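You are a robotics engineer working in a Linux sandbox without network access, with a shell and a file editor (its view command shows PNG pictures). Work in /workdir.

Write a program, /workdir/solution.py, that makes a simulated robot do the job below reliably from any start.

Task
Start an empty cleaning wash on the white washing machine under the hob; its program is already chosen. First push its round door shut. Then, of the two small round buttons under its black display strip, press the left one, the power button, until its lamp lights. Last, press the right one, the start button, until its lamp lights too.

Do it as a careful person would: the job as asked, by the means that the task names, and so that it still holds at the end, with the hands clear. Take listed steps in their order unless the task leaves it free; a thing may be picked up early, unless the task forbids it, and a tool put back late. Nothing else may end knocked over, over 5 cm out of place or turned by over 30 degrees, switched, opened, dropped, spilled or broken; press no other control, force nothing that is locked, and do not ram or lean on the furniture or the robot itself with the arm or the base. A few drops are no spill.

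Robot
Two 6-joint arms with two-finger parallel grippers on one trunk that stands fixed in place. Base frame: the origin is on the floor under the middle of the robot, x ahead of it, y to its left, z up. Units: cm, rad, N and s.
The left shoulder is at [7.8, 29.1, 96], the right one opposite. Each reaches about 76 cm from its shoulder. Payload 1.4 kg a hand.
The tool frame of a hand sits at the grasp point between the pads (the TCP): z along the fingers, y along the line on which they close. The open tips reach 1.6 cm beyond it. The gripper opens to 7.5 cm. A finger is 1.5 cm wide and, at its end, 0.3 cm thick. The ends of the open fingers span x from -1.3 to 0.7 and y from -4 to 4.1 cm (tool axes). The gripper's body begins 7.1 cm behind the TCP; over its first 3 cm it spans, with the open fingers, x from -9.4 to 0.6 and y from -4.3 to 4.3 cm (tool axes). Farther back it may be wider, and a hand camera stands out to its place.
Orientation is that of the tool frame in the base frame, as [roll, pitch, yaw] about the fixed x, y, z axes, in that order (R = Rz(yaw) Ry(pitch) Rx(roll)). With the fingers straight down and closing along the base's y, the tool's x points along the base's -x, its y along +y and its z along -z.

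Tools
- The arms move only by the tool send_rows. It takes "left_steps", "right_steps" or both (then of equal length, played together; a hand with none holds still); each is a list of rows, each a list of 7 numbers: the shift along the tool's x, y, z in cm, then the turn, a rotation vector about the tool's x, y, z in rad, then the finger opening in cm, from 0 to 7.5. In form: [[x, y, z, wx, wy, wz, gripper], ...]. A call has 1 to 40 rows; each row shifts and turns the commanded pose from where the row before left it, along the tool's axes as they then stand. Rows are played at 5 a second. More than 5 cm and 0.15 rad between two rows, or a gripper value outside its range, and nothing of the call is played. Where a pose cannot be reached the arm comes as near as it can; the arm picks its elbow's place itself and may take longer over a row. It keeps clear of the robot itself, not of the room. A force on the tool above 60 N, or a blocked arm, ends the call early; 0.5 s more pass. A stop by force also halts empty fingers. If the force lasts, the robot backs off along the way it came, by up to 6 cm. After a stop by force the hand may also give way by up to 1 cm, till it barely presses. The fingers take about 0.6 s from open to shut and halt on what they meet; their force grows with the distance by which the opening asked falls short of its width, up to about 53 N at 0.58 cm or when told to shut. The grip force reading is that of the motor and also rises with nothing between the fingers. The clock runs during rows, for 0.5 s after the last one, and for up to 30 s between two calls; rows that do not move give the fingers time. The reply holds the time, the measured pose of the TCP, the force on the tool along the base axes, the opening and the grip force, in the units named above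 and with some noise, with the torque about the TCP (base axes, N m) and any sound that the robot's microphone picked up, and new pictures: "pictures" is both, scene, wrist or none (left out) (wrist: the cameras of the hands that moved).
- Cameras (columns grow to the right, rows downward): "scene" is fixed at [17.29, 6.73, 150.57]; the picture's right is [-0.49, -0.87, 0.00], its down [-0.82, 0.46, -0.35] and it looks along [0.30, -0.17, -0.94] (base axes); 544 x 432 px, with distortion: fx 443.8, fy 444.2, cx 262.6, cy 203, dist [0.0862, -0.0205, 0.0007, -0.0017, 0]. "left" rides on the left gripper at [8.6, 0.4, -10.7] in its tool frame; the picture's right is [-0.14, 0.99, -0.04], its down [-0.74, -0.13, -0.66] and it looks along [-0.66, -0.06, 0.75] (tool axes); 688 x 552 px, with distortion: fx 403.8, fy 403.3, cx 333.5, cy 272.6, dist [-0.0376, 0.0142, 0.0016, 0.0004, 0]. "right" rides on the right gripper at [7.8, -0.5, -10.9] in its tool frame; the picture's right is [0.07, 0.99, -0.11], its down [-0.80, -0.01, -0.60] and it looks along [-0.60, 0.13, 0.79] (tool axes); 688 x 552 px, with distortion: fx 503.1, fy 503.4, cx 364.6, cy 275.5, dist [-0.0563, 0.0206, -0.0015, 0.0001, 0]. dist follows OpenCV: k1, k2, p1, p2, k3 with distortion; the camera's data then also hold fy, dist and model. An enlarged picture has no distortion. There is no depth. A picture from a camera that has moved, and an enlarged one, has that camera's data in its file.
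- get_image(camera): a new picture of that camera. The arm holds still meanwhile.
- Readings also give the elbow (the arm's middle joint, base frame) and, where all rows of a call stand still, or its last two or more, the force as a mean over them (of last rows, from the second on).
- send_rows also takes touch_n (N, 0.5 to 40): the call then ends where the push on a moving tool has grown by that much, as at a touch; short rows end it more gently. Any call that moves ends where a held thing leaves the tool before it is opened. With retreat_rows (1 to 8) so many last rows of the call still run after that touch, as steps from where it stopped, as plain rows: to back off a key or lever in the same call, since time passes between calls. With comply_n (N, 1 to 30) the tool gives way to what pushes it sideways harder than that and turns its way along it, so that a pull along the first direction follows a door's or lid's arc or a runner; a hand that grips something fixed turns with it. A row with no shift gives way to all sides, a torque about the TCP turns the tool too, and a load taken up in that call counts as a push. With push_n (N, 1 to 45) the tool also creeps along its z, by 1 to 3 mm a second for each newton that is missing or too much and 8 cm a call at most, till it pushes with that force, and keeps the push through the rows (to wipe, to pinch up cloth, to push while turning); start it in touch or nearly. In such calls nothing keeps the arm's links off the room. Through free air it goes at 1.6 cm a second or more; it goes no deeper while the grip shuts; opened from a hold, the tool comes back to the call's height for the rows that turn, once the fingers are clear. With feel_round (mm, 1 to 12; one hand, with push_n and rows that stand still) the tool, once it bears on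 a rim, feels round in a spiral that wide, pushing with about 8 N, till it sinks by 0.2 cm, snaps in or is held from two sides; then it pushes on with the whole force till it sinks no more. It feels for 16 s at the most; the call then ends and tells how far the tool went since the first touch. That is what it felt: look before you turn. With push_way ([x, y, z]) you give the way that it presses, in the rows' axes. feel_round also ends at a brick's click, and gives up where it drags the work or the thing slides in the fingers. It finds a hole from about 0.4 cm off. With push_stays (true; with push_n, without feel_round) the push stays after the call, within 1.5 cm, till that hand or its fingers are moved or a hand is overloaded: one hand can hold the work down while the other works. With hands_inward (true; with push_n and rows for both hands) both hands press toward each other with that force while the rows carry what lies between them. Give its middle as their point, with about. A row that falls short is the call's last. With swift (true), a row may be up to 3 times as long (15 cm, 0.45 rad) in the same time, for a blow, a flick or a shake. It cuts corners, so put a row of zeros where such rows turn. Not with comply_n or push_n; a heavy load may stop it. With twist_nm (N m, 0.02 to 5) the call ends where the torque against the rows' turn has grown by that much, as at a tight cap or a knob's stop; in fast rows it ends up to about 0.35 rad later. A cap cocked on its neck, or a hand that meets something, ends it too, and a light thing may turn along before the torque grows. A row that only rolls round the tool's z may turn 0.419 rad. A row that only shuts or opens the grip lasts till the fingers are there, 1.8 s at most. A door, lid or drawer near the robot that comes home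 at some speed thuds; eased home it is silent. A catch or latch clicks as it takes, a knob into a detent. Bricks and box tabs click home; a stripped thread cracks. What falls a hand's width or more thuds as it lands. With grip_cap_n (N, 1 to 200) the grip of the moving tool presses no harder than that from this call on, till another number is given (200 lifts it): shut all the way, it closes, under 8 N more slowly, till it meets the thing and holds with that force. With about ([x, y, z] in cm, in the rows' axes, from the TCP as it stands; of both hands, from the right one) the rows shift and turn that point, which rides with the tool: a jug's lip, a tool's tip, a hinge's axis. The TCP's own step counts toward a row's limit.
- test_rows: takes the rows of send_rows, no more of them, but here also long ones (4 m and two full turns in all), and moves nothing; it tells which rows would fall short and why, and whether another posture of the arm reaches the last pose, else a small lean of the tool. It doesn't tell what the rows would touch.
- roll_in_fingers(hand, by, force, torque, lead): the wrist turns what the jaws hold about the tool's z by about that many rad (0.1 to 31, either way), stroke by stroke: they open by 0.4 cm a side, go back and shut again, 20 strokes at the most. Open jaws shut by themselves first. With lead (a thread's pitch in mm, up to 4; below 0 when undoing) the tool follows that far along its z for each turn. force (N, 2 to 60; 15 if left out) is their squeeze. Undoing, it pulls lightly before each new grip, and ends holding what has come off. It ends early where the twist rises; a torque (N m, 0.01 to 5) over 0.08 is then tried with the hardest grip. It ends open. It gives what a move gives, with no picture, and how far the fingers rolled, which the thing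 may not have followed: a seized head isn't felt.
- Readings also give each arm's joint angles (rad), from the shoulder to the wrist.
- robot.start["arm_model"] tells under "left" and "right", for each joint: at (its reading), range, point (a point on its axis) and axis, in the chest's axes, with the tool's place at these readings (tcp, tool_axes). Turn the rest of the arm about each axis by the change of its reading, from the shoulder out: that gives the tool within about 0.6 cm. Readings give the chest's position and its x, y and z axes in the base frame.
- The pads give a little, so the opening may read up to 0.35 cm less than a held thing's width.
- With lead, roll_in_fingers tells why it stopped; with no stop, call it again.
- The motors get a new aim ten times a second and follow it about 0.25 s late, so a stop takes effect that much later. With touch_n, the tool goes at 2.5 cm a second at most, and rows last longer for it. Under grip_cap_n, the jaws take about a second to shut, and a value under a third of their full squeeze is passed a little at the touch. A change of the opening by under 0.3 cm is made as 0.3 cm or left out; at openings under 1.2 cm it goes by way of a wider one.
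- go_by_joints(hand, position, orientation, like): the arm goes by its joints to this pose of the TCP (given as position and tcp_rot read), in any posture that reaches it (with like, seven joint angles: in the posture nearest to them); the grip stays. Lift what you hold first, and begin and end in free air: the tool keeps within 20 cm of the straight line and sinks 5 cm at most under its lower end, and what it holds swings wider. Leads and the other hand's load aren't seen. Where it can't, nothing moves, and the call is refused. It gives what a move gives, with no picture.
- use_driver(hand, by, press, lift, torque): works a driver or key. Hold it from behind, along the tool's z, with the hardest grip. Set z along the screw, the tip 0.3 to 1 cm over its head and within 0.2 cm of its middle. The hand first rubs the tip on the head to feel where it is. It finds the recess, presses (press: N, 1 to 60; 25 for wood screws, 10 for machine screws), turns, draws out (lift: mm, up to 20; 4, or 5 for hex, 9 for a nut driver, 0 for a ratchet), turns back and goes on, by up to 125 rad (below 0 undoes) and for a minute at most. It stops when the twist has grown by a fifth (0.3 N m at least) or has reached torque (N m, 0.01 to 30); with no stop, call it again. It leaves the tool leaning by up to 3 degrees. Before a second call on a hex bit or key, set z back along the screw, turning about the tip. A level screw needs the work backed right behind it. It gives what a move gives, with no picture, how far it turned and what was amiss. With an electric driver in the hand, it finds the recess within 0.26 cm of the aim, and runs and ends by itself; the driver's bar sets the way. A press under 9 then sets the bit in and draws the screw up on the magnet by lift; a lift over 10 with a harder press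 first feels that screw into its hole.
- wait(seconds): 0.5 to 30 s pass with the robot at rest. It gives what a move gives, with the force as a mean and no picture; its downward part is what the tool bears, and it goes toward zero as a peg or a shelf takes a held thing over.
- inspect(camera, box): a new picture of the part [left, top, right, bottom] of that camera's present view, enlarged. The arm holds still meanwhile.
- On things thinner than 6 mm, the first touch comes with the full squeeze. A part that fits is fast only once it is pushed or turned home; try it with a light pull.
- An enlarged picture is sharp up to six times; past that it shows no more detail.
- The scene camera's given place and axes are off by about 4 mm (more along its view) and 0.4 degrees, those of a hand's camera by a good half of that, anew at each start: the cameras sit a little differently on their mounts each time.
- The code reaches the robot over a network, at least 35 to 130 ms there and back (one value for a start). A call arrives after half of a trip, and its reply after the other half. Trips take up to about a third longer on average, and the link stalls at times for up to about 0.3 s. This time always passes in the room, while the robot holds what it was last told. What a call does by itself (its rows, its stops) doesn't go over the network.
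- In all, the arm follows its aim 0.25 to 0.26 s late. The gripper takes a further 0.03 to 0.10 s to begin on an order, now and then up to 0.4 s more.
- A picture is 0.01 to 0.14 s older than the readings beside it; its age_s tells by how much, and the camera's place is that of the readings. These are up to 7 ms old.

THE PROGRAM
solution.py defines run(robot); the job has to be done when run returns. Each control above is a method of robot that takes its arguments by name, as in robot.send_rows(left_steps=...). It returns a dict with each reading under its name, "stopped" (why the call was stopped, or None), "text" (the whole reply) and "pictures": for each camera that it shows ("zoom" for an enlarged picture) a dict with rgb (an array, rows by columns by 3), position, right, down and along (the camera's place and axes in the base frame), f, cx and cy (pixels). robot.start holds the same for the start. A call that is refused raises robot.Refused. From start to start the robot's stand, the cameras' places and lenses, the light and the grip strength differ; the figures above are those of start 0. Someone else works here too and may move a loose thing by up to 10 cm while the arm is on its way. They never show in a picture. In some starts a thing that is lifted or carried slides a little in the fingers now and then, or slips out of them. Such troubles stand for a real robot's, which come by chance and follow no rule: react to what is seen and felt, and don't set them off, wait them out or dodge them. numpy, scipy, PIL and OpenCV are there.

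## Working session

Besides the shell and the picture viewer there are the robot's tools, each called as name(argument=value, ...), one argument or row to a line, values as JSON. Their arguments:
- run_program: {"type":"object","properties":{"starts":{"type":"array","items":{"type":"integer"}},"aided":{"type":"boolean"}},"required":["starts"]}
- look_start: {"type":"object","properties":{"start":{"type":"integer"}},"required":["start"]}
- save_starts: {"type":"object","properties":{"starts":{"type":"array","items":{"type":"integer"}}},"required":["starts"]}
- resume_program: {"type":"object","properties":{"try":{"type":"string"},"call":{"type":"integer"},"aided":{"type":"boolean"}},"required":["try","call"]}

Start 0 reads:
time: 0.0
left_position: [37.95, 10.99, 89.57]
left_tcp_rot: [3.138, 0.005, 3.14]
left_force: [-0.5, 0.3, 1.3]
left_ft_torque: [0.0, 0.0, 0.01]
left_width: 7.5
left_gripper_force: 0.0
left_joint angles: [0.485, 0.567, 0.0, 1.429, 1.141, 1.578, 0.482]
left_elbow: [20.28, 22.49, 118.31]
right_position: [30.11, -14.4, 97.79]
right_tcp_rot: [3.135, 0.0, 3.138]
right_force: [-0.7, -1.2, -0.3]
right_ft_torque: [0.01, 0.02, 0.01]
right_width: 7.5
right_gripper_force: 0.1
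right_joint angles: [0.497, 0.197, 0.0, 1.616, 1.325, 1.566, 0.501]
right_elbow: [12.29, -26.6, 121.89]
chest position: [-0.0, 0.02, 95.98]
chest axes: [[1.0, 0.0, 0.0], [0.0, 1.0, 0.0], [0.0, 0.0, 1.0]]
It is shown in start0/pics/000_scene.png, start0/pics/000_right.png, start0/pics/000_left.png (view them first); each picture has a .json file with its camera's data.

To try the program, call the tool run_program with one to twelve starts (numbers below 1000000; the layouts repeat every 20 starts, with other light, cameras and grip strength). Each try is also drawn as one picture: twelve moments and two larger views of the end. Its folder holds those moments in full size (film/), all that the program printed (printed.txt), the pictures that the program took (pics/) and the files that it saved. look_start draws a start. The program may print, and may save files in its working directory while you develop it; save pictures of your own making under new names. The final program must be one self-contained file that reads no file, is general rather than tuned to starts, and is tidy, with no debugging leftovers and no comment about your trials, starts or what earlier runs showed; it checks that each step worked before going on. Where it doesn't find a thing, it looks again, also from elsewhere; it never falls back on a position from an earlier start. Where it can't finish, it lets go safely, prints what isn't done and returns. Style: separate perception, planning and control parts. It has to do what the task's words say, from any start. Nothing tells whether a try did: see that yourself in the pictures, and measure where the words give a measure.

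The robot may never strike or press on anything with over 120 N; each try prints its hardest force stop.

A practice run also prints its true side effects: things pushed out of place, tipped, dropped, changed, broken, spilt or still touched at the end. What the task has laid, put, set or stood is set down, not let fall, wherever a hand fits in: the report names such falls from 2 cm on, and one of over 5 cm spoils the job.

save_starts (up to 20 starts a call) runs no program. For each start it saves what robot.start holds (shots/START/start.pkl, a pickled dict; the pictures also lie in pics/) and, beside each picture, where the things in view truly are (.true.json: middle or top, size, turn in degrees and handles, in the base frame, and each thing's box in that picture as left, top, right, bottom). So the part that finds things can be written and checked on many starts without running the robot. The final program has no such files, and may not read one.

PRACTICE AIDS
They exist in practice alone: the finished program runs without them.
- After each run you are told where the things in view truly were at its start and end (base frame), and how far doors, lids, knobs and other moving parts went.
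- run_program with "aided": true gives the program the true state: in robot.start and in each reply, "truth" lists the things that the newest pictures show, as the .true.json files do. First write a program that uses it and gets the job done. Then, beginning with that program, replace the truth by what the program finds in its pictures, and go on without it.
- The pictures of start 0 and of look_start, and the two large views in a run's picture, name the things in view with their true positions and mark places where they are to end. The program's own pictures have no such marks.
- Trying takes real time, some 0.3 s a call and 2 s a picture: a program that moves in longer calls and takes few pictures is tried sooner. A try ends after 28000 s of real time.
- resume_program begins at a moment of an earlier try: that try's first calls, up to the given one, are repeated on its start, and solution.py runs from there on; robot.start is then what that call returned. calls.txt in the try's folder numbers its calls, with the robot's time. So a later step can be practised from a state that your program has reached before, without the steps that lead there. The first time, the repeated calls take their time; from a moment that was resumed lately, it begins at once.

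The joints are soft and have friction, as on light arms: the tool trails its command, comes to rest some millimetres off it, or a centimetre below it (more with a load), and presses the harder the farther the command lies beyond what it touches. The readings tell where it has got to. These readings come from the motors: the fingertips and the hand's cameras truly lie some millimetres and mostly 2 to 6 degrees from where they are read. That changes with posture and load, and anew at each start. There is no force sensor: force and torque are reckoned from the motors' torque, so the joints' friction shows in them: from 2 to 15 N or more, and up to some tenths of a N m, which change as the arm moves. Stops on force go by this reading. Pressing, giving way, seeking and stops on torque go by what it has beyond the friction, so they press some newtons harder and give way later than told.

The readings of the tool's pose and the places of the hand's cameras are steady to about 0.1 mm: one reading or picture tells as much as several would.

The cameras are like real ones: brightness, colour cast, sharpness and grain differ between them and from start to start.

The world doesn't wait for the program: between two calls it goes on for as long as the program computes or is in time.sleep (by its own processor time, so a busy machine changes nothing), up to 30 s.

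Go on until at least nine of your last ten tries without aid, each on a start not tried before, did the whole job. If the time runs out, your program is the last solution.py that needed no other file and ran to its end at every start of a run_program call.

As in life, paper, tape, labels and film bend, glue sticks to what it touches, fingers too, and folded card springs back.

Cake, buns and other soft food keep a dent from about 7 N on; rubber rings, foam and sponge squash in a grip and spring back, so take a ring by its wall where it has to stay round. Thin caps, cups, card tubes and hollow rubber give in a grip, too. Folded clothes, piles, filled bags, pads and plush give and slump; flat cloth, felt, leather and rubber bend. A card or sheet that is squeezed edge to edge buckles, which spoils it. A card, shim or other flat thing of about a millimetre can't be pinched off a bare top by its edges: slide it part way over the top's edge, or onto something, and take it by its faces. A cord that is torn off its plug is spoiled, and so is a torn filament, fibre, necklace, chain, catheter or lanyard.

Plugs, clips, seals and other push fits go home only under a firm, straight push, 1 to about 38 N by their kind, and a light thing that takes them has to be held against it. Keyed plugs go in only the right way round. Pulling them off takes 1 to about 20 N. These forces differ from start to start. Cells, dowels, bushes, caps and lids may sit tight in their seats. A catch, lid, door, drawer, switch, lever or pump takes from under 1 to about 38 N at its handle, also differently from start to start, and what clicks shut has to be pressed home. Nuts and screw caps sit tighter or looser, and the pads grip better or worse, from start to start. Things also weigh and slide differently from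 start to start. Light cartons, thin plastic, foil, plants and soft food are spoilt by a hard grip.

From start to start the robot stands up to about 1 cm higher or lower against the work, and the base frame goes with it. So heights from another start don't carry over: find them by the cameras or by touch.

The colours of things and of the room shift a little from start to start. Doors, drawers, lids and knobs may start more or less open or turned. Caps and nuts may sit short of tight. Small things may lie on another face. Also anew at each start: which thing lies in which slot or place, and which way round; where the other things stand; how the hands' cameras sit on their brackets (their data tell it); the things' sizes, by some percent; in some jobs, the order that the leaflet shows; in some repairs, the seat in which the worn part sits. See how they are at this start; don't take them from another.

```bash
cd /workdir && ls -laR . | head -50 && cat start0/pics/*.json; nproc; free -g; python3 -c "import cv2, scipy, numpy; print(cv2.__version__, scipy.__version__, numpy.__version__)"; python3 --version
```

```text
.:
total 16
drwxr-xr-x  4 agent agent 4096 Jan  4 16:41 .
drwxr-xr-x 22 root  root  4096 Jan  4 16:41 ..
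drwxr-xr-x  2 agent agent 4096 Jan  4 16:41 pics
drwxr-xr-x  3 agent agent 4096 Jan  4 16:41 start0

./pics:
total 8
drwxr-xr-x 2 agent agent 4096 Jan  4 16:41 .
drwxr-xr-x 4 agent agent 4096 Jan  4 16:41 ..

./start0:
total 12
drwxr-xr-x 3 agent agent 4096 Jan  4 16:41 .
drwxr-xr-x 4 agent agent 4096 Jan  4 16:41 ..
drwxr-xr-x 2 agent agent 4096 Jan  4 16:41 pics

./start0/pics:
total 1296
drwxr-xr-x 2 agent agent   4096 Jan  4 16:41 .
drwxr-xr-x 3 agent agent   4096 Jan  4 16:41 ..
-rw-r--r-- 1 agent agent    273 Jan  1  1970 000_left.json
-rw-r--r-- 1 agent agent 548087 Jan  1  1970 000_left.png
-rw-r--r-- 1 agent agent    273 Jan  1  1970 000_right.json
-rw-r--r-- 1 agent agent 450617 Jan  1  1970 000_right.png
-rw-r--r-- 1 agent agent    275 Jan  1  1970 000_scene.json
-rw-r--r-- 1 agent agent 299360 Jan  1  1970 000_scene.png
{"position": [29.19, 11.38, 100.18], "right": [0.138, 0.9895, 0.0409], "down": [0.736, -0.1301, 0.6643], "along": [0.6628, -0.0616, -0.7462], "f": 403.8, "cx": 333.5, "cy": 272.6, "fy": 403.3, "dist": [-0.0376, 0.0142, 0.0016, 0.0004, 0], "model": "radial", "age_s": 0.039}{"position": [22.15, -14.84, 108.67], "right": [-0.0635, 0.9912, 0.1158], "down": [0.7974, -0.0194, 0.603], "along": [0.6, 0.1307, -0.7892], "f": 503.1, "cx": 364.6, "cy": 275.5, "fy": 503.4, "dist": [-0.0563, 0.0206, -0.0015, 0.0001, 0], "model": "radial", "age_s": 0.029}{"position": [17.29, 6.73, 150.57], "right": [-0.4903, -0.8715, 0.0], "down": [-0.8169, 0.4596, -0.3484], "along": [0.3037, -0.1709, -0.9373], "f": 443.8, "cx": 262.6, "cy": 203.0, "fy": 444.2, "dist": [0.0862, -0.0205, 0.0007, -0.0017, 0], "model": "radial", "age_s": 0.076}2
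               total        used        free      shared  buff/cache   available
Mem:               3           0           3           0           0           3
Swap:              0           0           0
4.12.0 1.16.1 2.3.5
Python 3.13.15
```

View /workdir/start0/pics/000_scene.png

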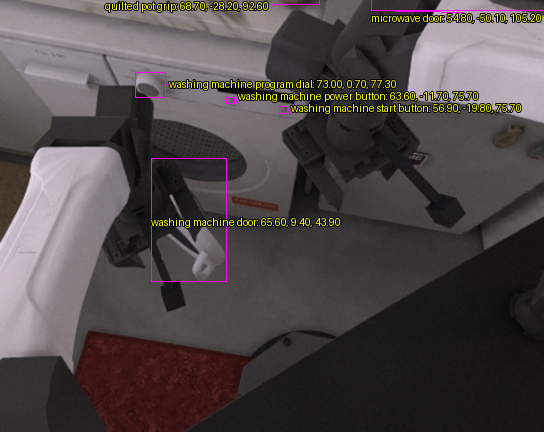

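View /workdir/start0/pics/000_right.png

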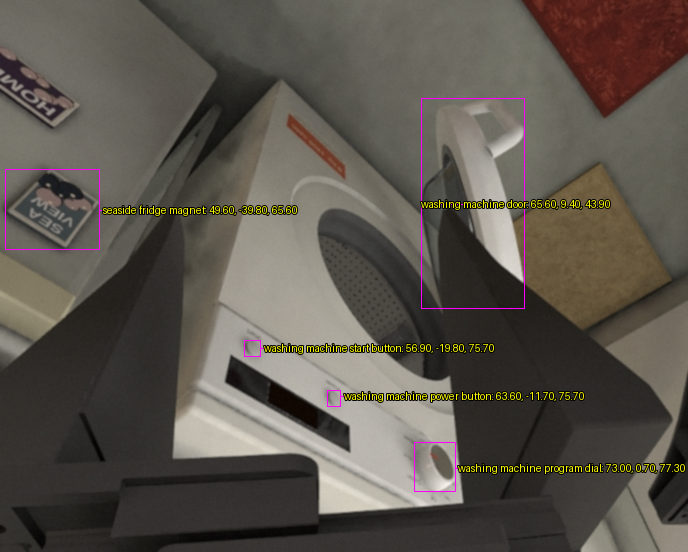

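View /workdir/start0/pics/000_left.png

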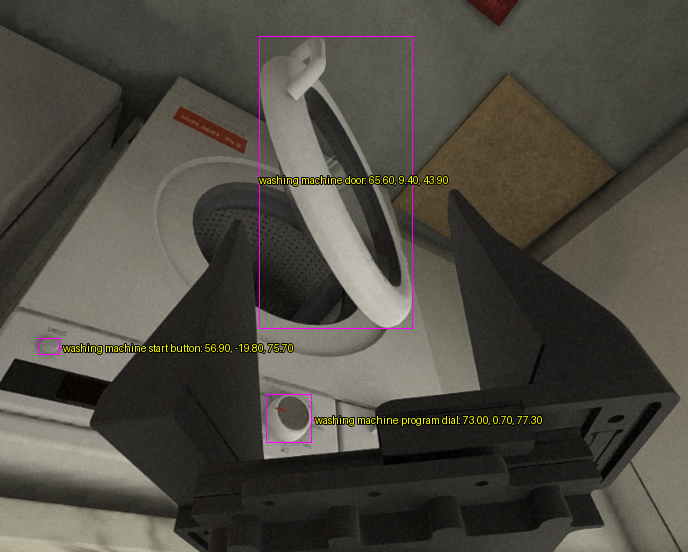

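save_starts(
  starts=[0,1,2,3,4,5,6,7,8,9,10,11,12,13,14,15,16,17,18,19],
)

```text
shots/0: start.pkl, pics/000_scene.true.json, pics/000_right.true.json, pics/000_left.true.json
shots/1: start.pkl, pics/000_scene.true.json, pics/000_right.true.json, pics/000_left.true.json
shots/2: start.pkl, pics/000_scene.true.json, pics/000_right.true.json, pics/000_left.true.json
shots/3: start.pkl, pics/000_scene.true.json, pics/000_right.true.json, pics/000_left.true.json
shots/4: start.pkl, pics/000_scene.true.json, pics/000_right.true.json, pics/000_left.true.json
shots/5: start.pkl, pics/000_scene.true.json, pics/000_right.true.json, pics/000_left.true.json
shots/6: start.pkl, pics/000_scene.true.json, pics/000_right.true.json, pics/000_left.true.json
shots/7: start.pkl, pics/000_scene.true.json, pics/000_right.true.json, pics/000_left.true.json
shots/8: start.pkl, pics/000_scene.true.json, pics/000_right.true.json, pics/000_left.true.json
shots/9: start.pkl, pics/000_scene.true.json, pics/000_right.true.json, pics/000_left.true.json
shots/10: start.pkl, pics/000_scene.true.json, pics/000_right.true.json, pics/000_left.true.json
shots/11: start.pkl, pics/000_scene.true.json, pics/000_right.true.json, pics/000_left.true.json
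shots/12: start.pkl, pics/000_scene.true.json, pics/000_right.true.json, pics/000_left.true.json
shots/13: start.pkl, pics/000_scene.true.json, pics/000_right.true.json, pics/000_left.true.json
shots/14: start.pkl, pics/000_scene.true.json, pics/000_right.true.json, pics/000_left.true.json
shots/15: start.pkl, pics/000_scene.true.json, pics/000_right.true.json, pics/000_left.true.json
shots/16: start.pkl, pics/000_scene.true.json, pics/000_right.true.json, pics/000_left.true.json
shots/17: start.pkl, pics/000_scene.true.json, pics/000_right.true.json, pics/000_left.true.json
shots/18: start.pkl, pics/000_scene.true.json, pics/000_right.true.json, pics/000_left.true.json
shots/19: start.pkl, pics/000_scene.true.json, pics/000_right.true.json, pics/000_left.true.json
```

```bash
cd /workdir && ls shots/0 shots/0/pics && cat shots/0/pics/*.true.json && python3 -c "
import pickle
s=pickle.load(open('shots/0/start.pkl','rb'))
for k,v in s.items():
    if k=='pictures':
        for c,p in v.items(): print(c,{a:(b if a!='rgb' else b.shape) for a,b in p.items()})
    else: print(k,repr(v))
"
```

```text
shots/0:
pics
start.pkl

shots/0/pics:
000_left.json
000_left.png
000_left.true.json
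000_right.json
000_right.png
000_right.true.json
000_scene.json
000_scene.png
000_scene.true.json
{"time_s": 0.0, "things": [{"name": "washing machine door", "centre": [65.6, 9.4, 43.9], "handles": [[43.8, 9.5, 43.8]], "moves": "turns", "axis": [0.0, 0.0, -1.0], "pivot": [87.7, 18.5, 43.8], "now": 30.0, "shut_open": [0.0, 130.0], "box": [259, 36, 412, 328]}, {"name": "washing machine power button", "centre": [63.6, -11.7, 75.7], "handles": [[63.5, -11.6, 75.7]], "moves": "slides", "axis": [0.77, -0.64, 0.0], "now": -0.0, "shut_open": [0.0, 0.2]}, {"name": "washing machine start button", "centre": [56.9, -19.8, 75.7], "handles": [[56.7, -19.7, 75.7]], "moves": "slides", "axis": [0.77, -0.64, 0.0], "now": -0.0, "shut_open": [0.0, 0.2], "box": [38, 338, 59, 354]}, {"name": "washing machine program dial", "centre": [73.0, 0.7, 77.3], "handles": [[72.8, 0.8, 77.3]], "moves": "turns", "axis": [0.77, -0.64, 0.0], "pivot": [73.7, 0.0, 77.3], "now": 90.0, "shut_open": [0.0, 315.0], "box": [266, 394, 311, 442]}, {"name": "quilted pot grip", "centre": [68.7, -28.2, 92.6], "corners": [[73.3, -27.3, 92.4], [66.1, -24.7, 91.7], [64.8, -29.8, 92.5], [72.0, -31.4, 92.3]], "top_z": 95.1}, {"name": "microwave door", "centre": [54.8, -50.1, 105.2], "handles": [[42.9, -58.9, 104.8]], "moves": "turns", "axis": [0.0, 0.0, -1.0], "pivot": [66.1, -35.4, 91.8], "now": 0.0, "shut_open": [0.0, 95.0]}, {"name": "seaside fridge magnet", "centre": [49.6, -39.8, 65.6], "size": [5.5, 8.5, 0.6], "yaw": -130.0, "tilt": 90, "foot_top_z": [61.4, 69.9]}]}{"time_s": 0.0, "things": [{"name": "washing machine door", "centre": [65.6, 9.4, 43.9], "handles": [[43.8, 9.5, 43.8]], "moves": "turns", "axis": [0.0, 0.0, -1.0], "pivot": [87.7, 18.5, 43.8], "now": 30.0, "shut_open": [0.0, 130.0], "box": [421, 98, 524, 308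]}, {"name": "washing machine power button", "centre": [63.6, -11.7, 75.7], "handles": [[63.5, -11.6, 75.7]], "moves": "slides", "axis": [0.77, -0.64, 0.0], "now": -0.0, "shut_open": [0.0, 0.2], "box": [327, 390, 340, 406]}, {"name": "washing machine start button", "centre": [56.9, -19.8, 75.7], "handles": [[56.7, -19.7, 75.7]], "moves": "slides", "axis": [0.77, -0.64, 0.0], "now": -0.0, "shut_open": [0.0, 0.2], "box": [244, 340, 260, 356]}, {"name": "washing machine program dial", "centre": [73.0, 0.7, 77.3], "handles": [[72.8, 0.8, 77.3]], "moves": "turns", "axis": [0.77, -0.64, 0.0], "pivot": [73.7, 0.0, 77.3], "now": 90.0, "shut_open": [0.0, 315.0], "box": [414, 442, 455, 491]}, {"name": "quilted pot grip", "centre": [68.7, -28.2, 92.6], "corners": [[73.3, -27.3, 92.4], [66.1, -24.7, 91.7], [64.8, -29.8, 92.5], [72.0, -31.4, 92.3]], "top_z": 95.1}, {"name": "microwave door", "centre": [54.8, -50.1, 105.2], "handles": [[42.9, -58.9, 104.8]], "moves": "turns", "axis": [0.0, 0.0, -1.0], "pivot": [66.1, -35.4, 91.8], "now": 0.0, "shut_open": [0.0, 95.0]}, {"name": "seaside fridge magnet", "centre": [49.6, -39.8, 65.6], "size": [5.5, 8.5, 0.6], "yaw": -130.0, "tilt": 90, "foot_top_z": [61.4, 69.9], "box": [5, 169, 99, 249]}]}{"time_s": 0.0, "things": [{"name": "washing machine door", "centre": [65.6, 9.4, 43.9], "handles": [[43.8, 9.5, 43.8]], "moves": "turns", "axis": [0.0, 0.0, -1.0], "pivot": [87.7, 18.5, 43.8], "now": 30.0, "shut_open": [0.0, 130.0], "box": [151, 158, 226, 281]}, {"name": "washing machine power button", "centre": [63.6, -11.7, 75.7], "handles": [[63.5, -11.6, 75.7]], "moves": "slides", "axis": [0.77, -0.64, 0.0], "now": -0.0, "shut_open": [0.0, 0.2], "box": [226, 97, 234, 103]}, {"name": "washing machine start button", "centre": [56.9, -19.8, 75.7], "handles":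 [[56.7, -19.7, 75.7]], "moves": "slides", "axis": [0.77, -0.64, 0.0], "now": -0.0, "shut_open": [0.0, 0.2], "box": [279, 106, 287, 113]}, {"name": "washing machine program dial", "centre": [73.0, 0.7, 77.3], "handles": [[72.8, 0.8, 77.3]], "moves": "turns", "axis": [0.77, -0.64, 0.0], "pivot": [73.7, 0.0, 77.3], "now": 90.0, "shut_open": [0.0, 315.0], "box": [135, 72, 165, 97]}, {"name": "quilted pot grip", "centre": [68.7, -28.2, 92.6], "corners": [[73.3, -27.3, 92.4], [66.1, -24.7, 91.7], [64.8, -29.8, 92.5], [72.0, -31.4, 92.3]], "top_z": 95.1, "box": [275, -26, 319, 4]}, {"name": "microwave door", "centre": [54.8, -50.1, 105.2], "handles": [[42.9, -58.9, 104.8]], "moves": "turns", "axis": [0.0, 0.0, -1.0], "pivot": [66.1, -35.4, 91.8], "now": 0.0, "shut_open": [0.0, 95.0], "box": [371, -32, 555, 10]}, {"name": "seaside fridge magnet", "centre": [49.6, -39.8, 65.6], "size": [5.5, 8.5, 0.6], "yaw": -130.0, "tilt": 90, "foot_top_z": [61.4, 69.9]}]}stopped None
text 'time: 0.0\nleft_position: [37.95, 10.99, 89.57]\nleft_tcp_rot: [3.138, 0.005, 3.14]\nleft_force: [-0.5, 0.3, 1.3]\nleft_ft_torque: [0.0, 0.0, 0.01]\nleft_width: 7.5\nleft_gripper_force: 0.0\nleft_joint angles: [0.485, 0.567, 0.0, 1.429, 1.141, 1.578, 0.482]\nleft_elbow: [20.28, 22.49, 118.31]\nright_position: [30.11, -14.4, 97.79]\nright_tcp_rot: [3.135, 0.0, 3.138]\nright_force: [-0.7, -1.2, -0.3]\nright_ft_torque: [0.01, 0.02, 0.01]\nright_width: 7.5\nright_gripper_force: 0.1\nright_joint angles: [0.497, 0.197, 0.0, 1.616, 1.325, 1.566, 0.501]\nright_elbow: [12.29, -26.6, 121.89]\nchest position: [-0.0, 0.02, 95.98]\nchest axes: [[1.0, 0.0, 0.0], [0.0, 1.0, 0.0], [0.0, 0.0, 1.0]]'
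time 0.0
left_position [37.95, 10.99, 89.57]
left_tcp_rot [3.138, 0.005, 3.14]
left_force [-0.5, 0.3, 1.3]
left_ft_torque [0.0, 0.0, 0.01]
left_width 7.5
left_gripper_force 0.0
left_joint angles [0.485, 0.567, 0.0, 1.429, 1.141, 1.578, 0.482]
left_elbow [20.28, 22.49, 118.31]
right_position [30.11, -14.4, 97.79]
right_tcp_rot [3.135, 0.0, 3.138]
right_force [-0.7, -1.2, -0.3]
right_ft_torque [0.01, 0.02, 0.01]
right_width 7.5
right_gripper_force 0.1
right_joint angles [0.497, 0.197, 0.0, 1.616, 1.325, 1.566, 0.501]
right_elbow [12.29, -26.6, 121.89]
chest position [-0.0, 0.02, 95.98]
chest axes [[1.0, 0.0, 0.0], [0.0, 1.0, 0.0], [0.0, 0.0, 1.0]]
scene {'position': array([ 17.29,   6.73, 150.57]), 'right': array([-0.4903, -0.8715,  0.    ]), 'down': array([-0.8169,  0.4596, -0.3484]), 'along': array([ 0.3037, -0.1709, -0.9373]), 'f': 443.8, 'cx': 262.6, 'cy': 203.0, 'fy': 444.2, 'dist': array([ 0.0862, -0.0205,  0.0007, -0.0017,  0.    ]), 'model': 'radial', 'age_s': 0.076, 'rgb': (432, 544, 3)}
right {'position': array([ 22.15, -14.84, 108.67]), 'right': array([-0.0635,  0.9912,  0.1158]), 'down': array([ 0.7974, -0.0194,  0.603 ]), 'along': array([ 0.6   ,  0.1307, -0.7892]), 'f': 503.1, 'cx': 364.6, 'cy': 275.5, 'fy': 503.4, 'dist': array([-0.0563,  0.0206, -0.0015,  0.0001,  0.    ]), 'model': 'radial', 'age_s': 0.029, 'rgb': (552, 688, 3)}
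left {'position': array([ 29.19,  11.38, 100.18]), 'right': array([0.138 , 0.9895, 0.0409]), 'down': array([ 0.736 , -0.1301,  0.6643]), 'along': array([ 0.6628, -0.0616, -0.7462]), 'f': 403.8, 'cx': 333.5, 'cy': 272.6, 'fy': 403.3, 'dist': array([-0.0376,  0.0142,  0.0016,  0.0004,  0.    ]), 'model': 'radial', 'age_s': 0.039, 'rgb': (552, 688, 3)}
arm_model {'left': {'at': [0.4845, 0.56653, 0.0, 1.42995, 1.14197, 1.57725, 0.48241], 'range': [[-2.58309, 3.01942], [-1.53589, 2.05949], [0.0, 0.0], [0.03491, 3.05433], [-1.53589, 1.53589], [0.03491, 3.10669], [-2.05949, 2.05949]], 'point': [[6.0, 30.0, -4.09], [7.77, 29.07, 0.0], [7.77, 29.07, 0.0], [20.31, 22.47, 22.28], [42.25, 10.92, 17.62], [45.76, 9.07, 10.24], [42.29, 10.93, 6.69]], 'axis': [[0.0, 0.0, -1.0], [0.4658, 0.8849, 0.0], [0.0, 0.0, 0.0], [0.4658, 0.8849, 0.0], [0.4658, 0.8849, 0.0], [0.8849, -0.4658, 0.0031], [-0.0057, -0.0042, 1.0]], 'slides': [False, False, False, False, False, False, False], 'tcp': [37.96, 10.99, -6.43], 'tool_axes': [[-1.0, 0.002, -0.0057], [0.002, 1.0, 0.0042], [0.0057, 0.0042, -1.0]]}, 'right': {'at': [0.4969, 0.1974, 0.0, 1.61583, 1.32436, 1.56521, 0.50039], 'range': [[-2.58309, 3.01942], [-1.53589, 2.05949], [0.0, 0.0], [0.03491, 3.05433], [-1.53589, 1.53589], [0.03491, 3.10669], [-2.05949, 2.05949]], 'point': [[6.0, -30.0, -4.09], [7.76, -29.04, 0.0], [7.76, -29.04, 0.0], [12.31, -26.58, 25.89], [34.48, -14.55, 25.83], [37.98, -12.66, 18.44], [34.51, -14.52, 14.9]], 'axis': [[0.0, 0.0, 1.0], [-0.4766, 0.8791, 0.0], [0.0, 0.0, 0.0], [-0.4766, 0.8791, 0.0], [-0.4766, 0.8791, 0.0], [-0.8791, -0.4766, -0.004], [0.0008, 0.0068, -1.0]], 'slides': [False, False, False, False, False, False, False], 'tcp': [30.12, -14.41, 1.79], 'tool_axes': [[-1.0, 0.0036, -0.0008], [0.0036, 1.0, 0.0068],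 [0.0008, 0.0068, -1.0]]}}
```

```bash
cd /workdir && mkdir -p dev && cat > dev/mont.py <<'E'
import pickle,cv2,numpy as np
for cam in ['scene','left','right']:
  for part in range(2):
    ims=[]
    for i in range(part*10,part*10+10):
        s=pickle.load(open(f'shots/{i}/start.pkl','rb'))
        im=cv2.resize(np.asarray(s['pictures'][cam]['rgb'])[:,:,::-1],(480,384),interpolation=cv2.INTER_AREA).copy()
        cv2.putText(im,str(i),(5,25),0,0.9,(0,255,255),2)
        ims.append(im)
    ims+= [ims[0]*0]*2
    cv2.imwrite(f'dev/m_{cam}{part}.png',np.vstack([np.hstack(ims[r*4:r*4+4]) for r in range(3)]))
E
python3 dev/mont.py
```

```text
(no output)
```

View /workdir/dev/m_scene0.png

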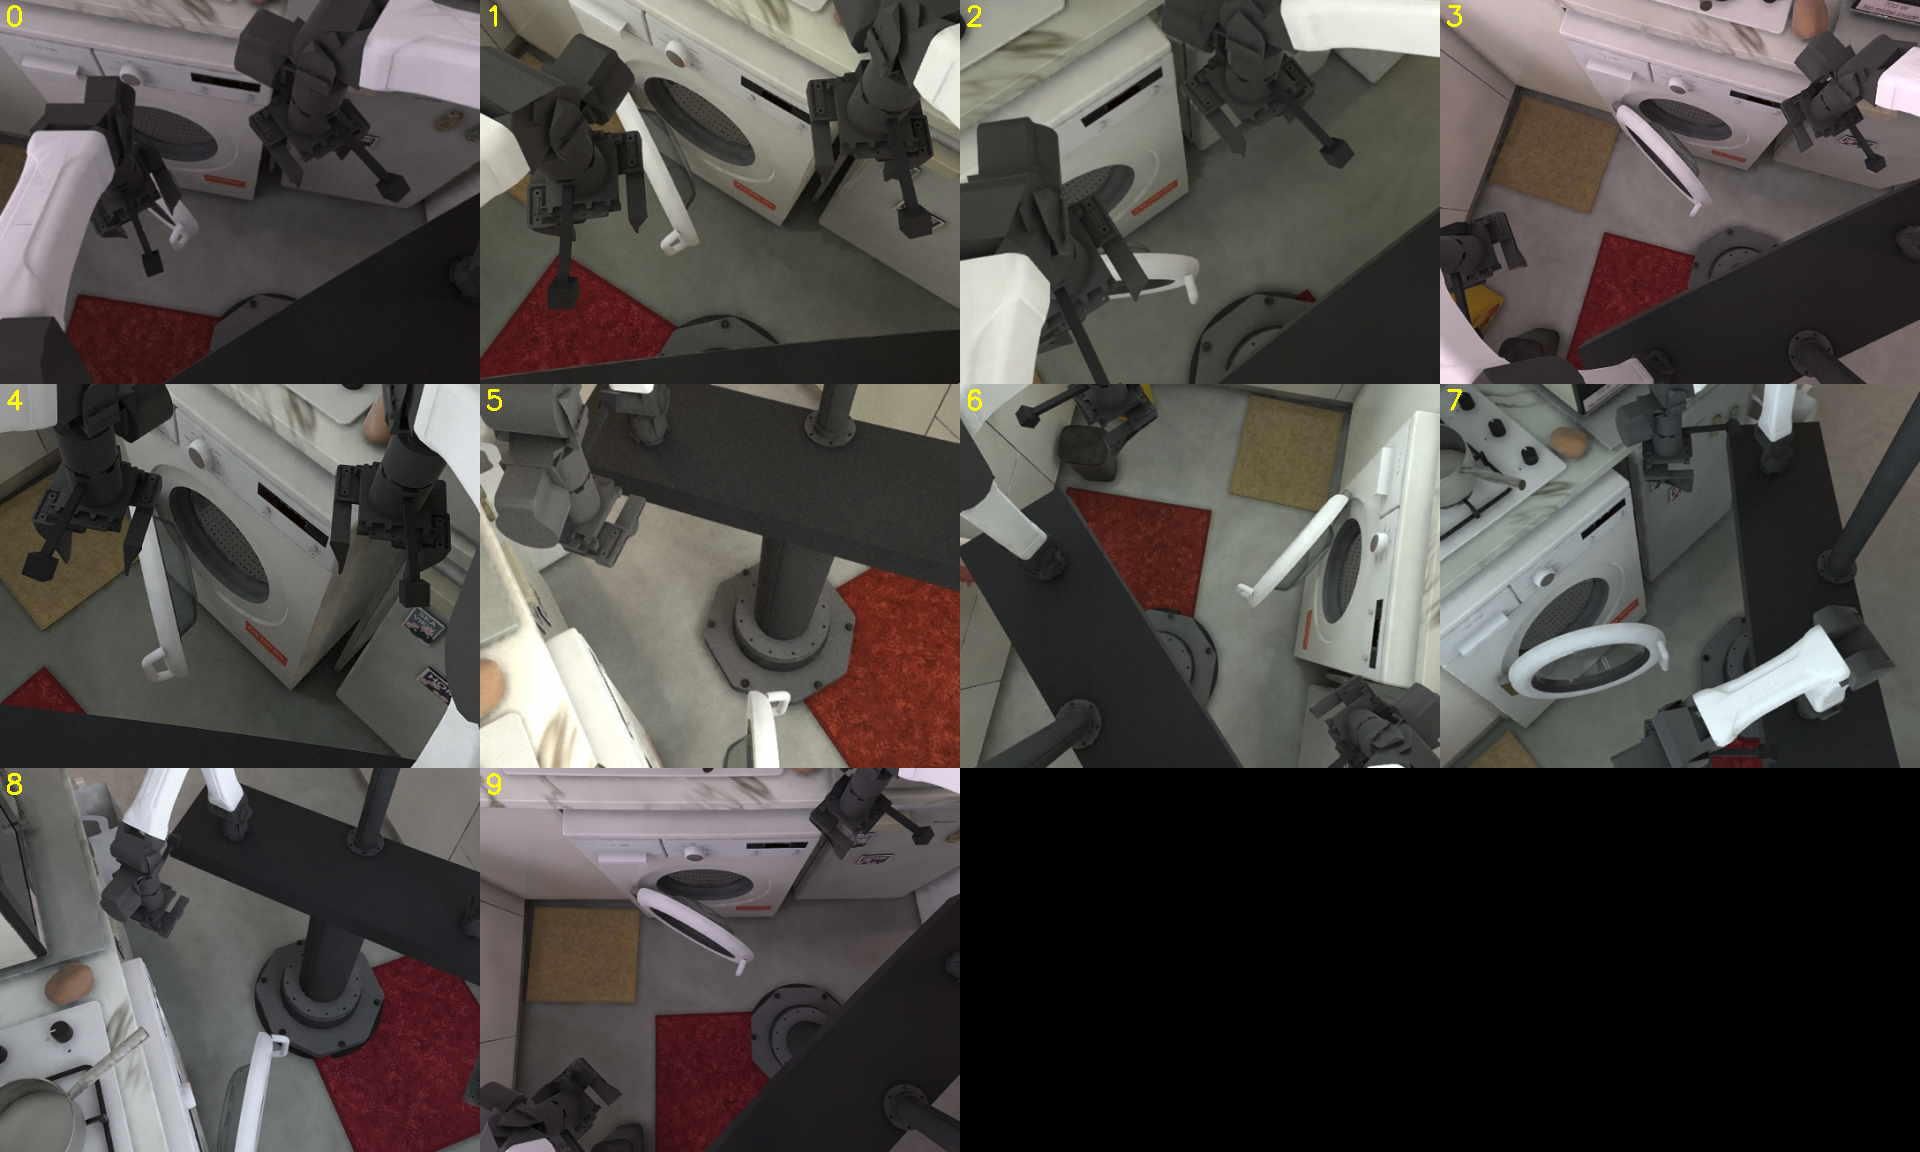

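View /workdir/dev/m_left0.png

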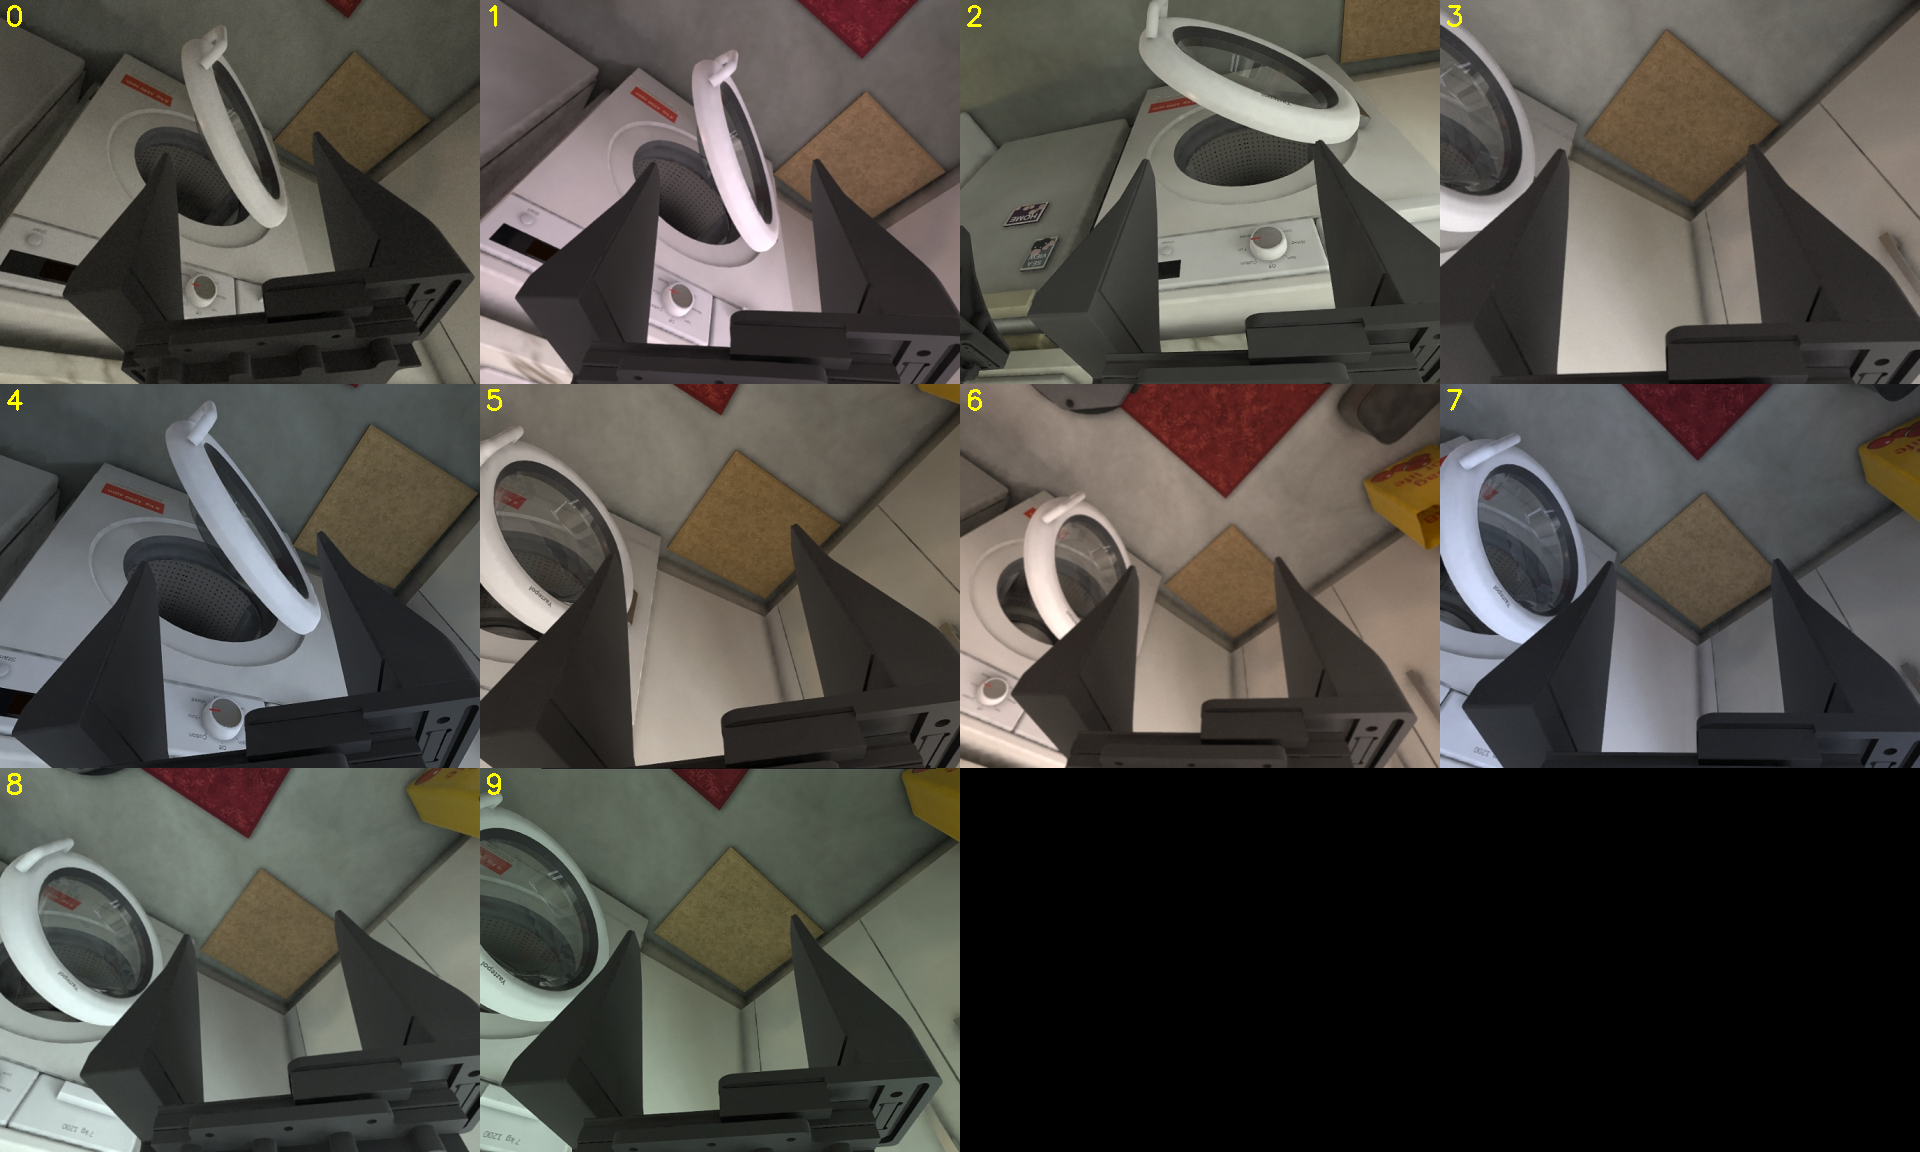

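View /workdir/dev/m_right0.png

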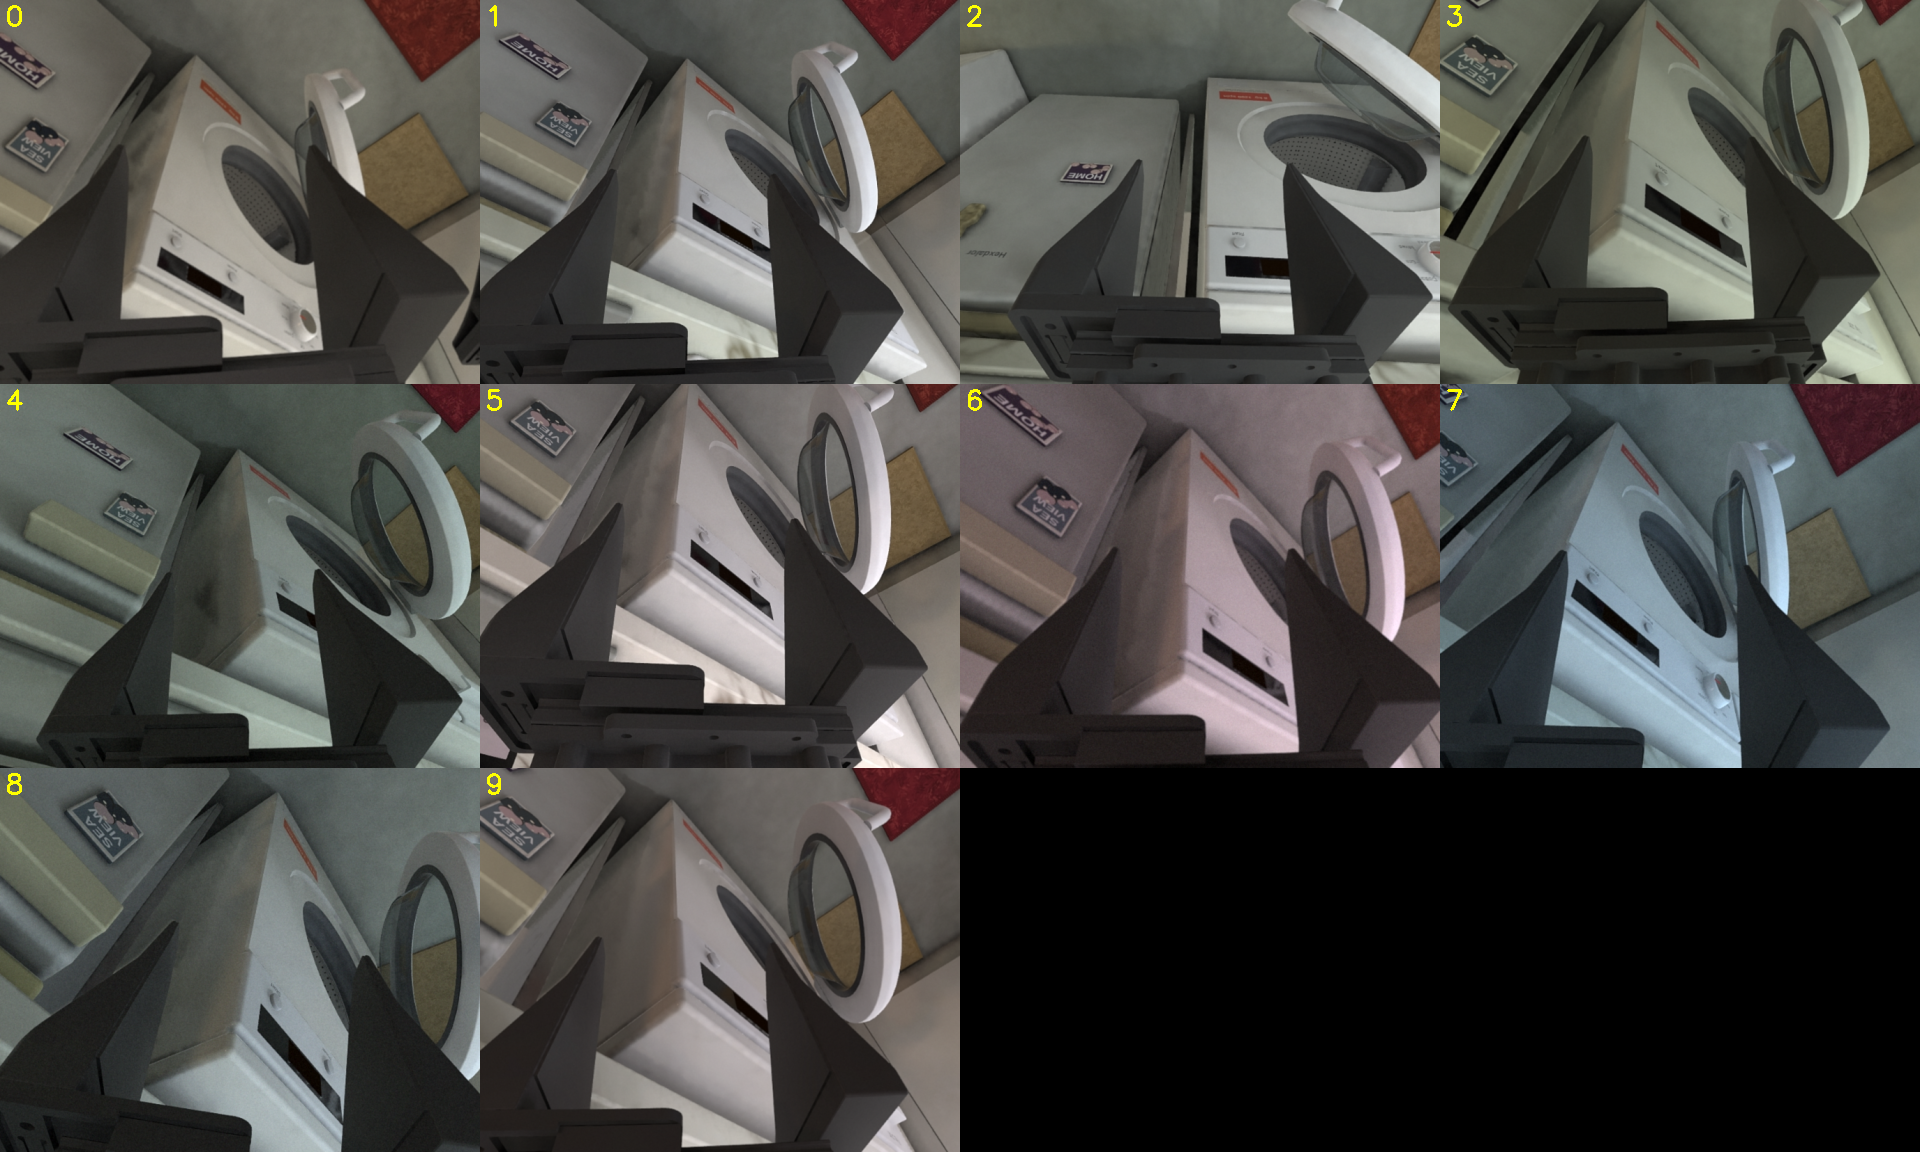

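```bash
cd /workdir && cat > dev/truth.py <<'E'
import pickle,json,numpy as np,sys,glob,os
def truth(i):
    T={}
    for c in ['scene','left','right']:
        for t in json.load(open(f'/workdir/shots/{i}/pics/000_{c}.true.json'))['things']: T.setdefault(t['name'],t)
    return T
if __name__=='__main__':
  for i in sorted(int(x) for x in os.listdir('/workdir/shots')):
    s=pickle.load(open(f'shots/{i}/start.pkl','rb'))
    T=truth(i)
    d=T['washing machine door'];p=T['washing machine power button'];st=T['washing machine start button'];di=T['washing machine program dial']
    P=np.array(p['centre']);S=np.array(st['centre'])
    u=(P-S)/np.linalg.norm(P-S); n=np.array(p['axis']); n/=np.linalg.norm(n); u=np.array([-n[1],n[0],0])
    f=lambda x:np.round([(np.array(x)-P)@n,(np.array(x)-P)@u,x[2]-P[2]],1).tolist()
    print(i,'P',p['centre'],'yaw %.0f'%np.degrees(np.arctan2(n[1],n[0])),'door',d['now'],'piv',d['pivot'],f(d['pivot']),'S',f(S),'dial',f(di['pivot']),di['now'],'h',d['handles'][0], 'L',s['left_position'],'R',s['right_position'],'cam',s['pictures']['scene']['position'])
E
python3 dev/truth.py
```

```text
0 P [63.6, -11.7, 75.7] yaw -40 door 30.0 piv [87.7, 18.5, 43.8] [-0.8, 38.6, -31.9] S [0.0, -10.5, 0.0] dial [0.3, 15.5, 1.6] 90.0 h [43.8, 9.5, 43.8] L [37.95, 10.99, 89.57] R [30.11, -14.4, 97.79] cam [ 17.29   6.73 150.57]
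1 P [59.0, -12.5, 75.9] yaw -38 door 30.0 piv [82.3, 18.3, 44.0] [-0.9, 38.6, -31.9] S [0.0, -10.5, 0.0] dial [0.2, 15.5, 1.6] 90.0 h [38.6, 8.2, 44.0] L [32.02, 9.52, 96.14] R [35.42, -22.0, 97.99] cam [ 18.62  -4.78 152.2 ]
2 P [57.8, 2.8, 75.3] yaw 0 door 30.0 piv [56.7, 41.4, 43.4] [-1.1, 38.6, -31.9] S [0.0, -10.5, 0.0] dial [0.1, 15.5, 1.6] 90.0 h [28.9, 6.2, 43.4] L [29.71, 15.51, 97.08] R [37.24, -12.75, 89.99] cam [ 21.66   7.92 152.15]
3 P [52.5, -13.3, 76.8] yaw -41 door 30.0 piv [77.3, 16.3, 44.9] [-0.9, 38.6, -31.9] S [0.0, -10.5, 0.0] dial [0.2, 15.5, 1.6] 90.0 h [33.2, 8.4, 44.9] L [36.22, 46.94, 94.22] R [33.31, -21.17, 89.92] cam [ 26.56  12.09 161.86]
4 P [55.0, -13.4, 76.0] yaw -38 door 30.0 piv [78.0, 17.5, 44.1] [-1.0, 38.5, -31.9] S [0.0, -10.5, 0.0] dial [0.2, 15.4, 1.6] 90.0 h [34.5, 7.1, 44.1] L [33.09, 5.3, 92.17] R [36.05, -27.35, 92.72] cam [  3.92 -14.35 147.88]
5 P [53.0, -14.6, 76.4] yaw -41 door 30.0 piv [77.5, 15.2, 44.5] [-0.7, 38.6, -31.9] S [-0.0, -10.6, 0.0] dial [0.4, 15.4, 1.6] 90.0 h [33.5, 6.9, 44.5] L [29.29, 41.58, 96.08] R [31.31, -23.86, 97.2] cam [ 63.51   4.61 156.21]
6 P [59.1, -16.7, 75.1] yaw -45 door 30.0 piv [85.6, 11.3, 43.3] [-1.1, 38.5, -31.8] S [0.0, -10.5, 0.0] dial [0.2, 15.5, 1.6] 90.0 h [41.2, 6.2, 43.3] L [29.28, 41.74, 96.89] R [33.77, -26.18, 89.53] cam [2.6110e+01 1.3000e-01 1.6173e+02]
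7 P [52.8, -15.6, 76.5] yaw -46 door 30.0 piv [79.9, 11.9, 44.6] [-1.1, 38.6, -31.9] S [0.0, -10.5, 0.0] dial [0.2, 15.5, 1.6] 90.0 h [35.3, 7.6, 44.6] L [29.24, 41.65, 97.1] R [28.65, -17.01, 99.71] cam [ 33.82  53.17 187.52]
8 P [55.2, -22.0, 75.2] yaw -44 door 30.0 piv [81.3, 6.5, 43.3] [-0.9, 38.6, -31.9] S [-0.1, -10.5, 0.0] dial [0.3, 15.5, 1.6] 90.0 h [36.9, 0.6, 43.3] L [38.71, 42.03, 92.16] R [34.24, -32.57, 89.0] cam [ 81.5   12.94 188.34]
9 P [57.7, -20.3, 76.0] yaw -44 door 30.0 piv [83.8, 8.2, 44.2] [-0.9, 38.6, -31.8] S [-0.1, -10.5, 0.0] dial [0.3, 15.5, 1.6] 90.0 h [39.4, 2.3, 44.2] L [38.05, 43.63, 90.07] R [40.91, -31.6, 90.23] cam [ 36.59  10.21 160.5 ]
10 P [55.5, -18.4, 76.7] yaw -46 door 30.0 piv [82.6, 9.1, 44.9] [-1.1, 38.6, -31.8] S [0.0, -10.5, 0.0] dial [0.2, 15.5, 1.6] 90.0 h [38.0, 4.8, 44.9] L [37.54, 44.75, 92.25] R [31.3, -23.95, 100.22] cam [ 59.03   5.15 159.4 ]
11 P [53.6, -22.3, 76.2] yaw -51 door 30.0 piv [82.9, 2.8, 44.4] [-0.9, 38.6, -31.8] S [0.1, -10.5, 0.0] dial [0.2, 15.4, 1.6] 90.0 h [38.1, 2.2, 44.4] L [30.54, 38.91, 94.83] R [30.79, -24.7, 94.9] cam [ 25.51  14.88 160.6 ]
12 P [55.6, -14.9, 76.2] yaw -39 door 30.0 piv [79.1, 15.8, 44.4] [-1.0, 38.6, -31.8] S [0.1, -10.5, 0.0] dial [0.2, 15.6, 1.6] 90.0 h [35.4, 5.9, 44.4] L [37.28, 46.18, 86.86] R [33.75, -25.48, 91.77] cam [ 23.78  10.36 158.05]
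13 P [53.4, -10.5, 75.6] yaw -42 door 30.0 piv [78.6, 18.8, 43.7] [-1.0, 38.6, -31.9] S [-0.0, -10.5, 0.0] dial [0.3, 15.5, 1.6] 90.0 h [34.4, 11.5, 43.7] L [34.99, 49.33, 89.96] R [39.98, -25.68, 92.32] cam [ 57.69   7.06 157.34]
14 P [48.4, -20.2, 76.6] yaw -51 door 30.0 piv [77.7, 4.8, 44.7] [-1.0, 38.5, -31.9] S [-0.0, -10.5, 0.0] dial [0.2, 15.5, 1.6] 90.0 h [33.0, 4.4, 44.7] L [38.46, 42.73, 91.97] R [26.91, -28.84, 91.92] cam [ 75.38  21.38 187.94]
15 P [48.9, -19.7, 75.4] yaw -49 door 30.0 piv [77.1, 6.7, 43.6] [-1.2, 38.6, -31.8] S [-0.0, -10.5, 0.0] dial [0.1, 15.5, 1.6] 90.0 h [32.4, 4.3, 43.6] L [38.78, 43.05, 91.68] R [30.83, -24.57, 97.51] cam [ 18.61   4.51 159.15]
16 P [56.1, -16.0, 76.2] yaw -40 door 30.0 piv [80.1, 14.2, 44.3] [-0.8, 38.6, -31.9] S [-0.1, -10.5, 0.0] dial [0.3, 15.5, 1.6] 90.0 h [36.2, 5.3, 44.3] L [29.47, 41.2, 97.75] R [33.05, -21.53, 99.8] cam [ 38.17  23.25 160.34]
17 P [55.5, -11.0, 75.3] yaw -43 door 30.0 piv [80.9, 18.0, 43.4] [-1.2, 38.5, -31.9] S [0.0, -10.6, 0.0] dial [0.1, 15.4, 1.6] 90.0 h [36.7, 11.1, 43.4] L [31.14, 12.24, 95.43] R [40.32, -22.55, 91.69] cam [ 29.78  -6.87 153.7 ]
18 P [46.2, -22.3, 75.9] yaw -52 door 30.0 piv [75.9, 2.4, 44.1] [-1.1, 38.6, -31.8] S [-0.0, -10.5, 0.0] dial [0.2, 15.5, 1.6] 90.0 h [31.1, 2.6, 44.1] L [39.4, 40.64, 90.07] R [32.69, -30.66, 92.36] cam [ 56.34   2.92 157.1 ]
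19 P [49.8, -18.8, 76.2] yaw -48 door 30.0 piv [77.6, 8.0, 44.4] [-1.2, 38.6, -31.8] S [0.0, -10.5, 0.0] dial [0.2, 15.5, 1.6] 90.0 h [32.9, 4.9, 44.4] L [38.07, 43.58, 94.14] R [30.3, -25.12, 89.83] cam [ 32.87  18.19 161.22]
```

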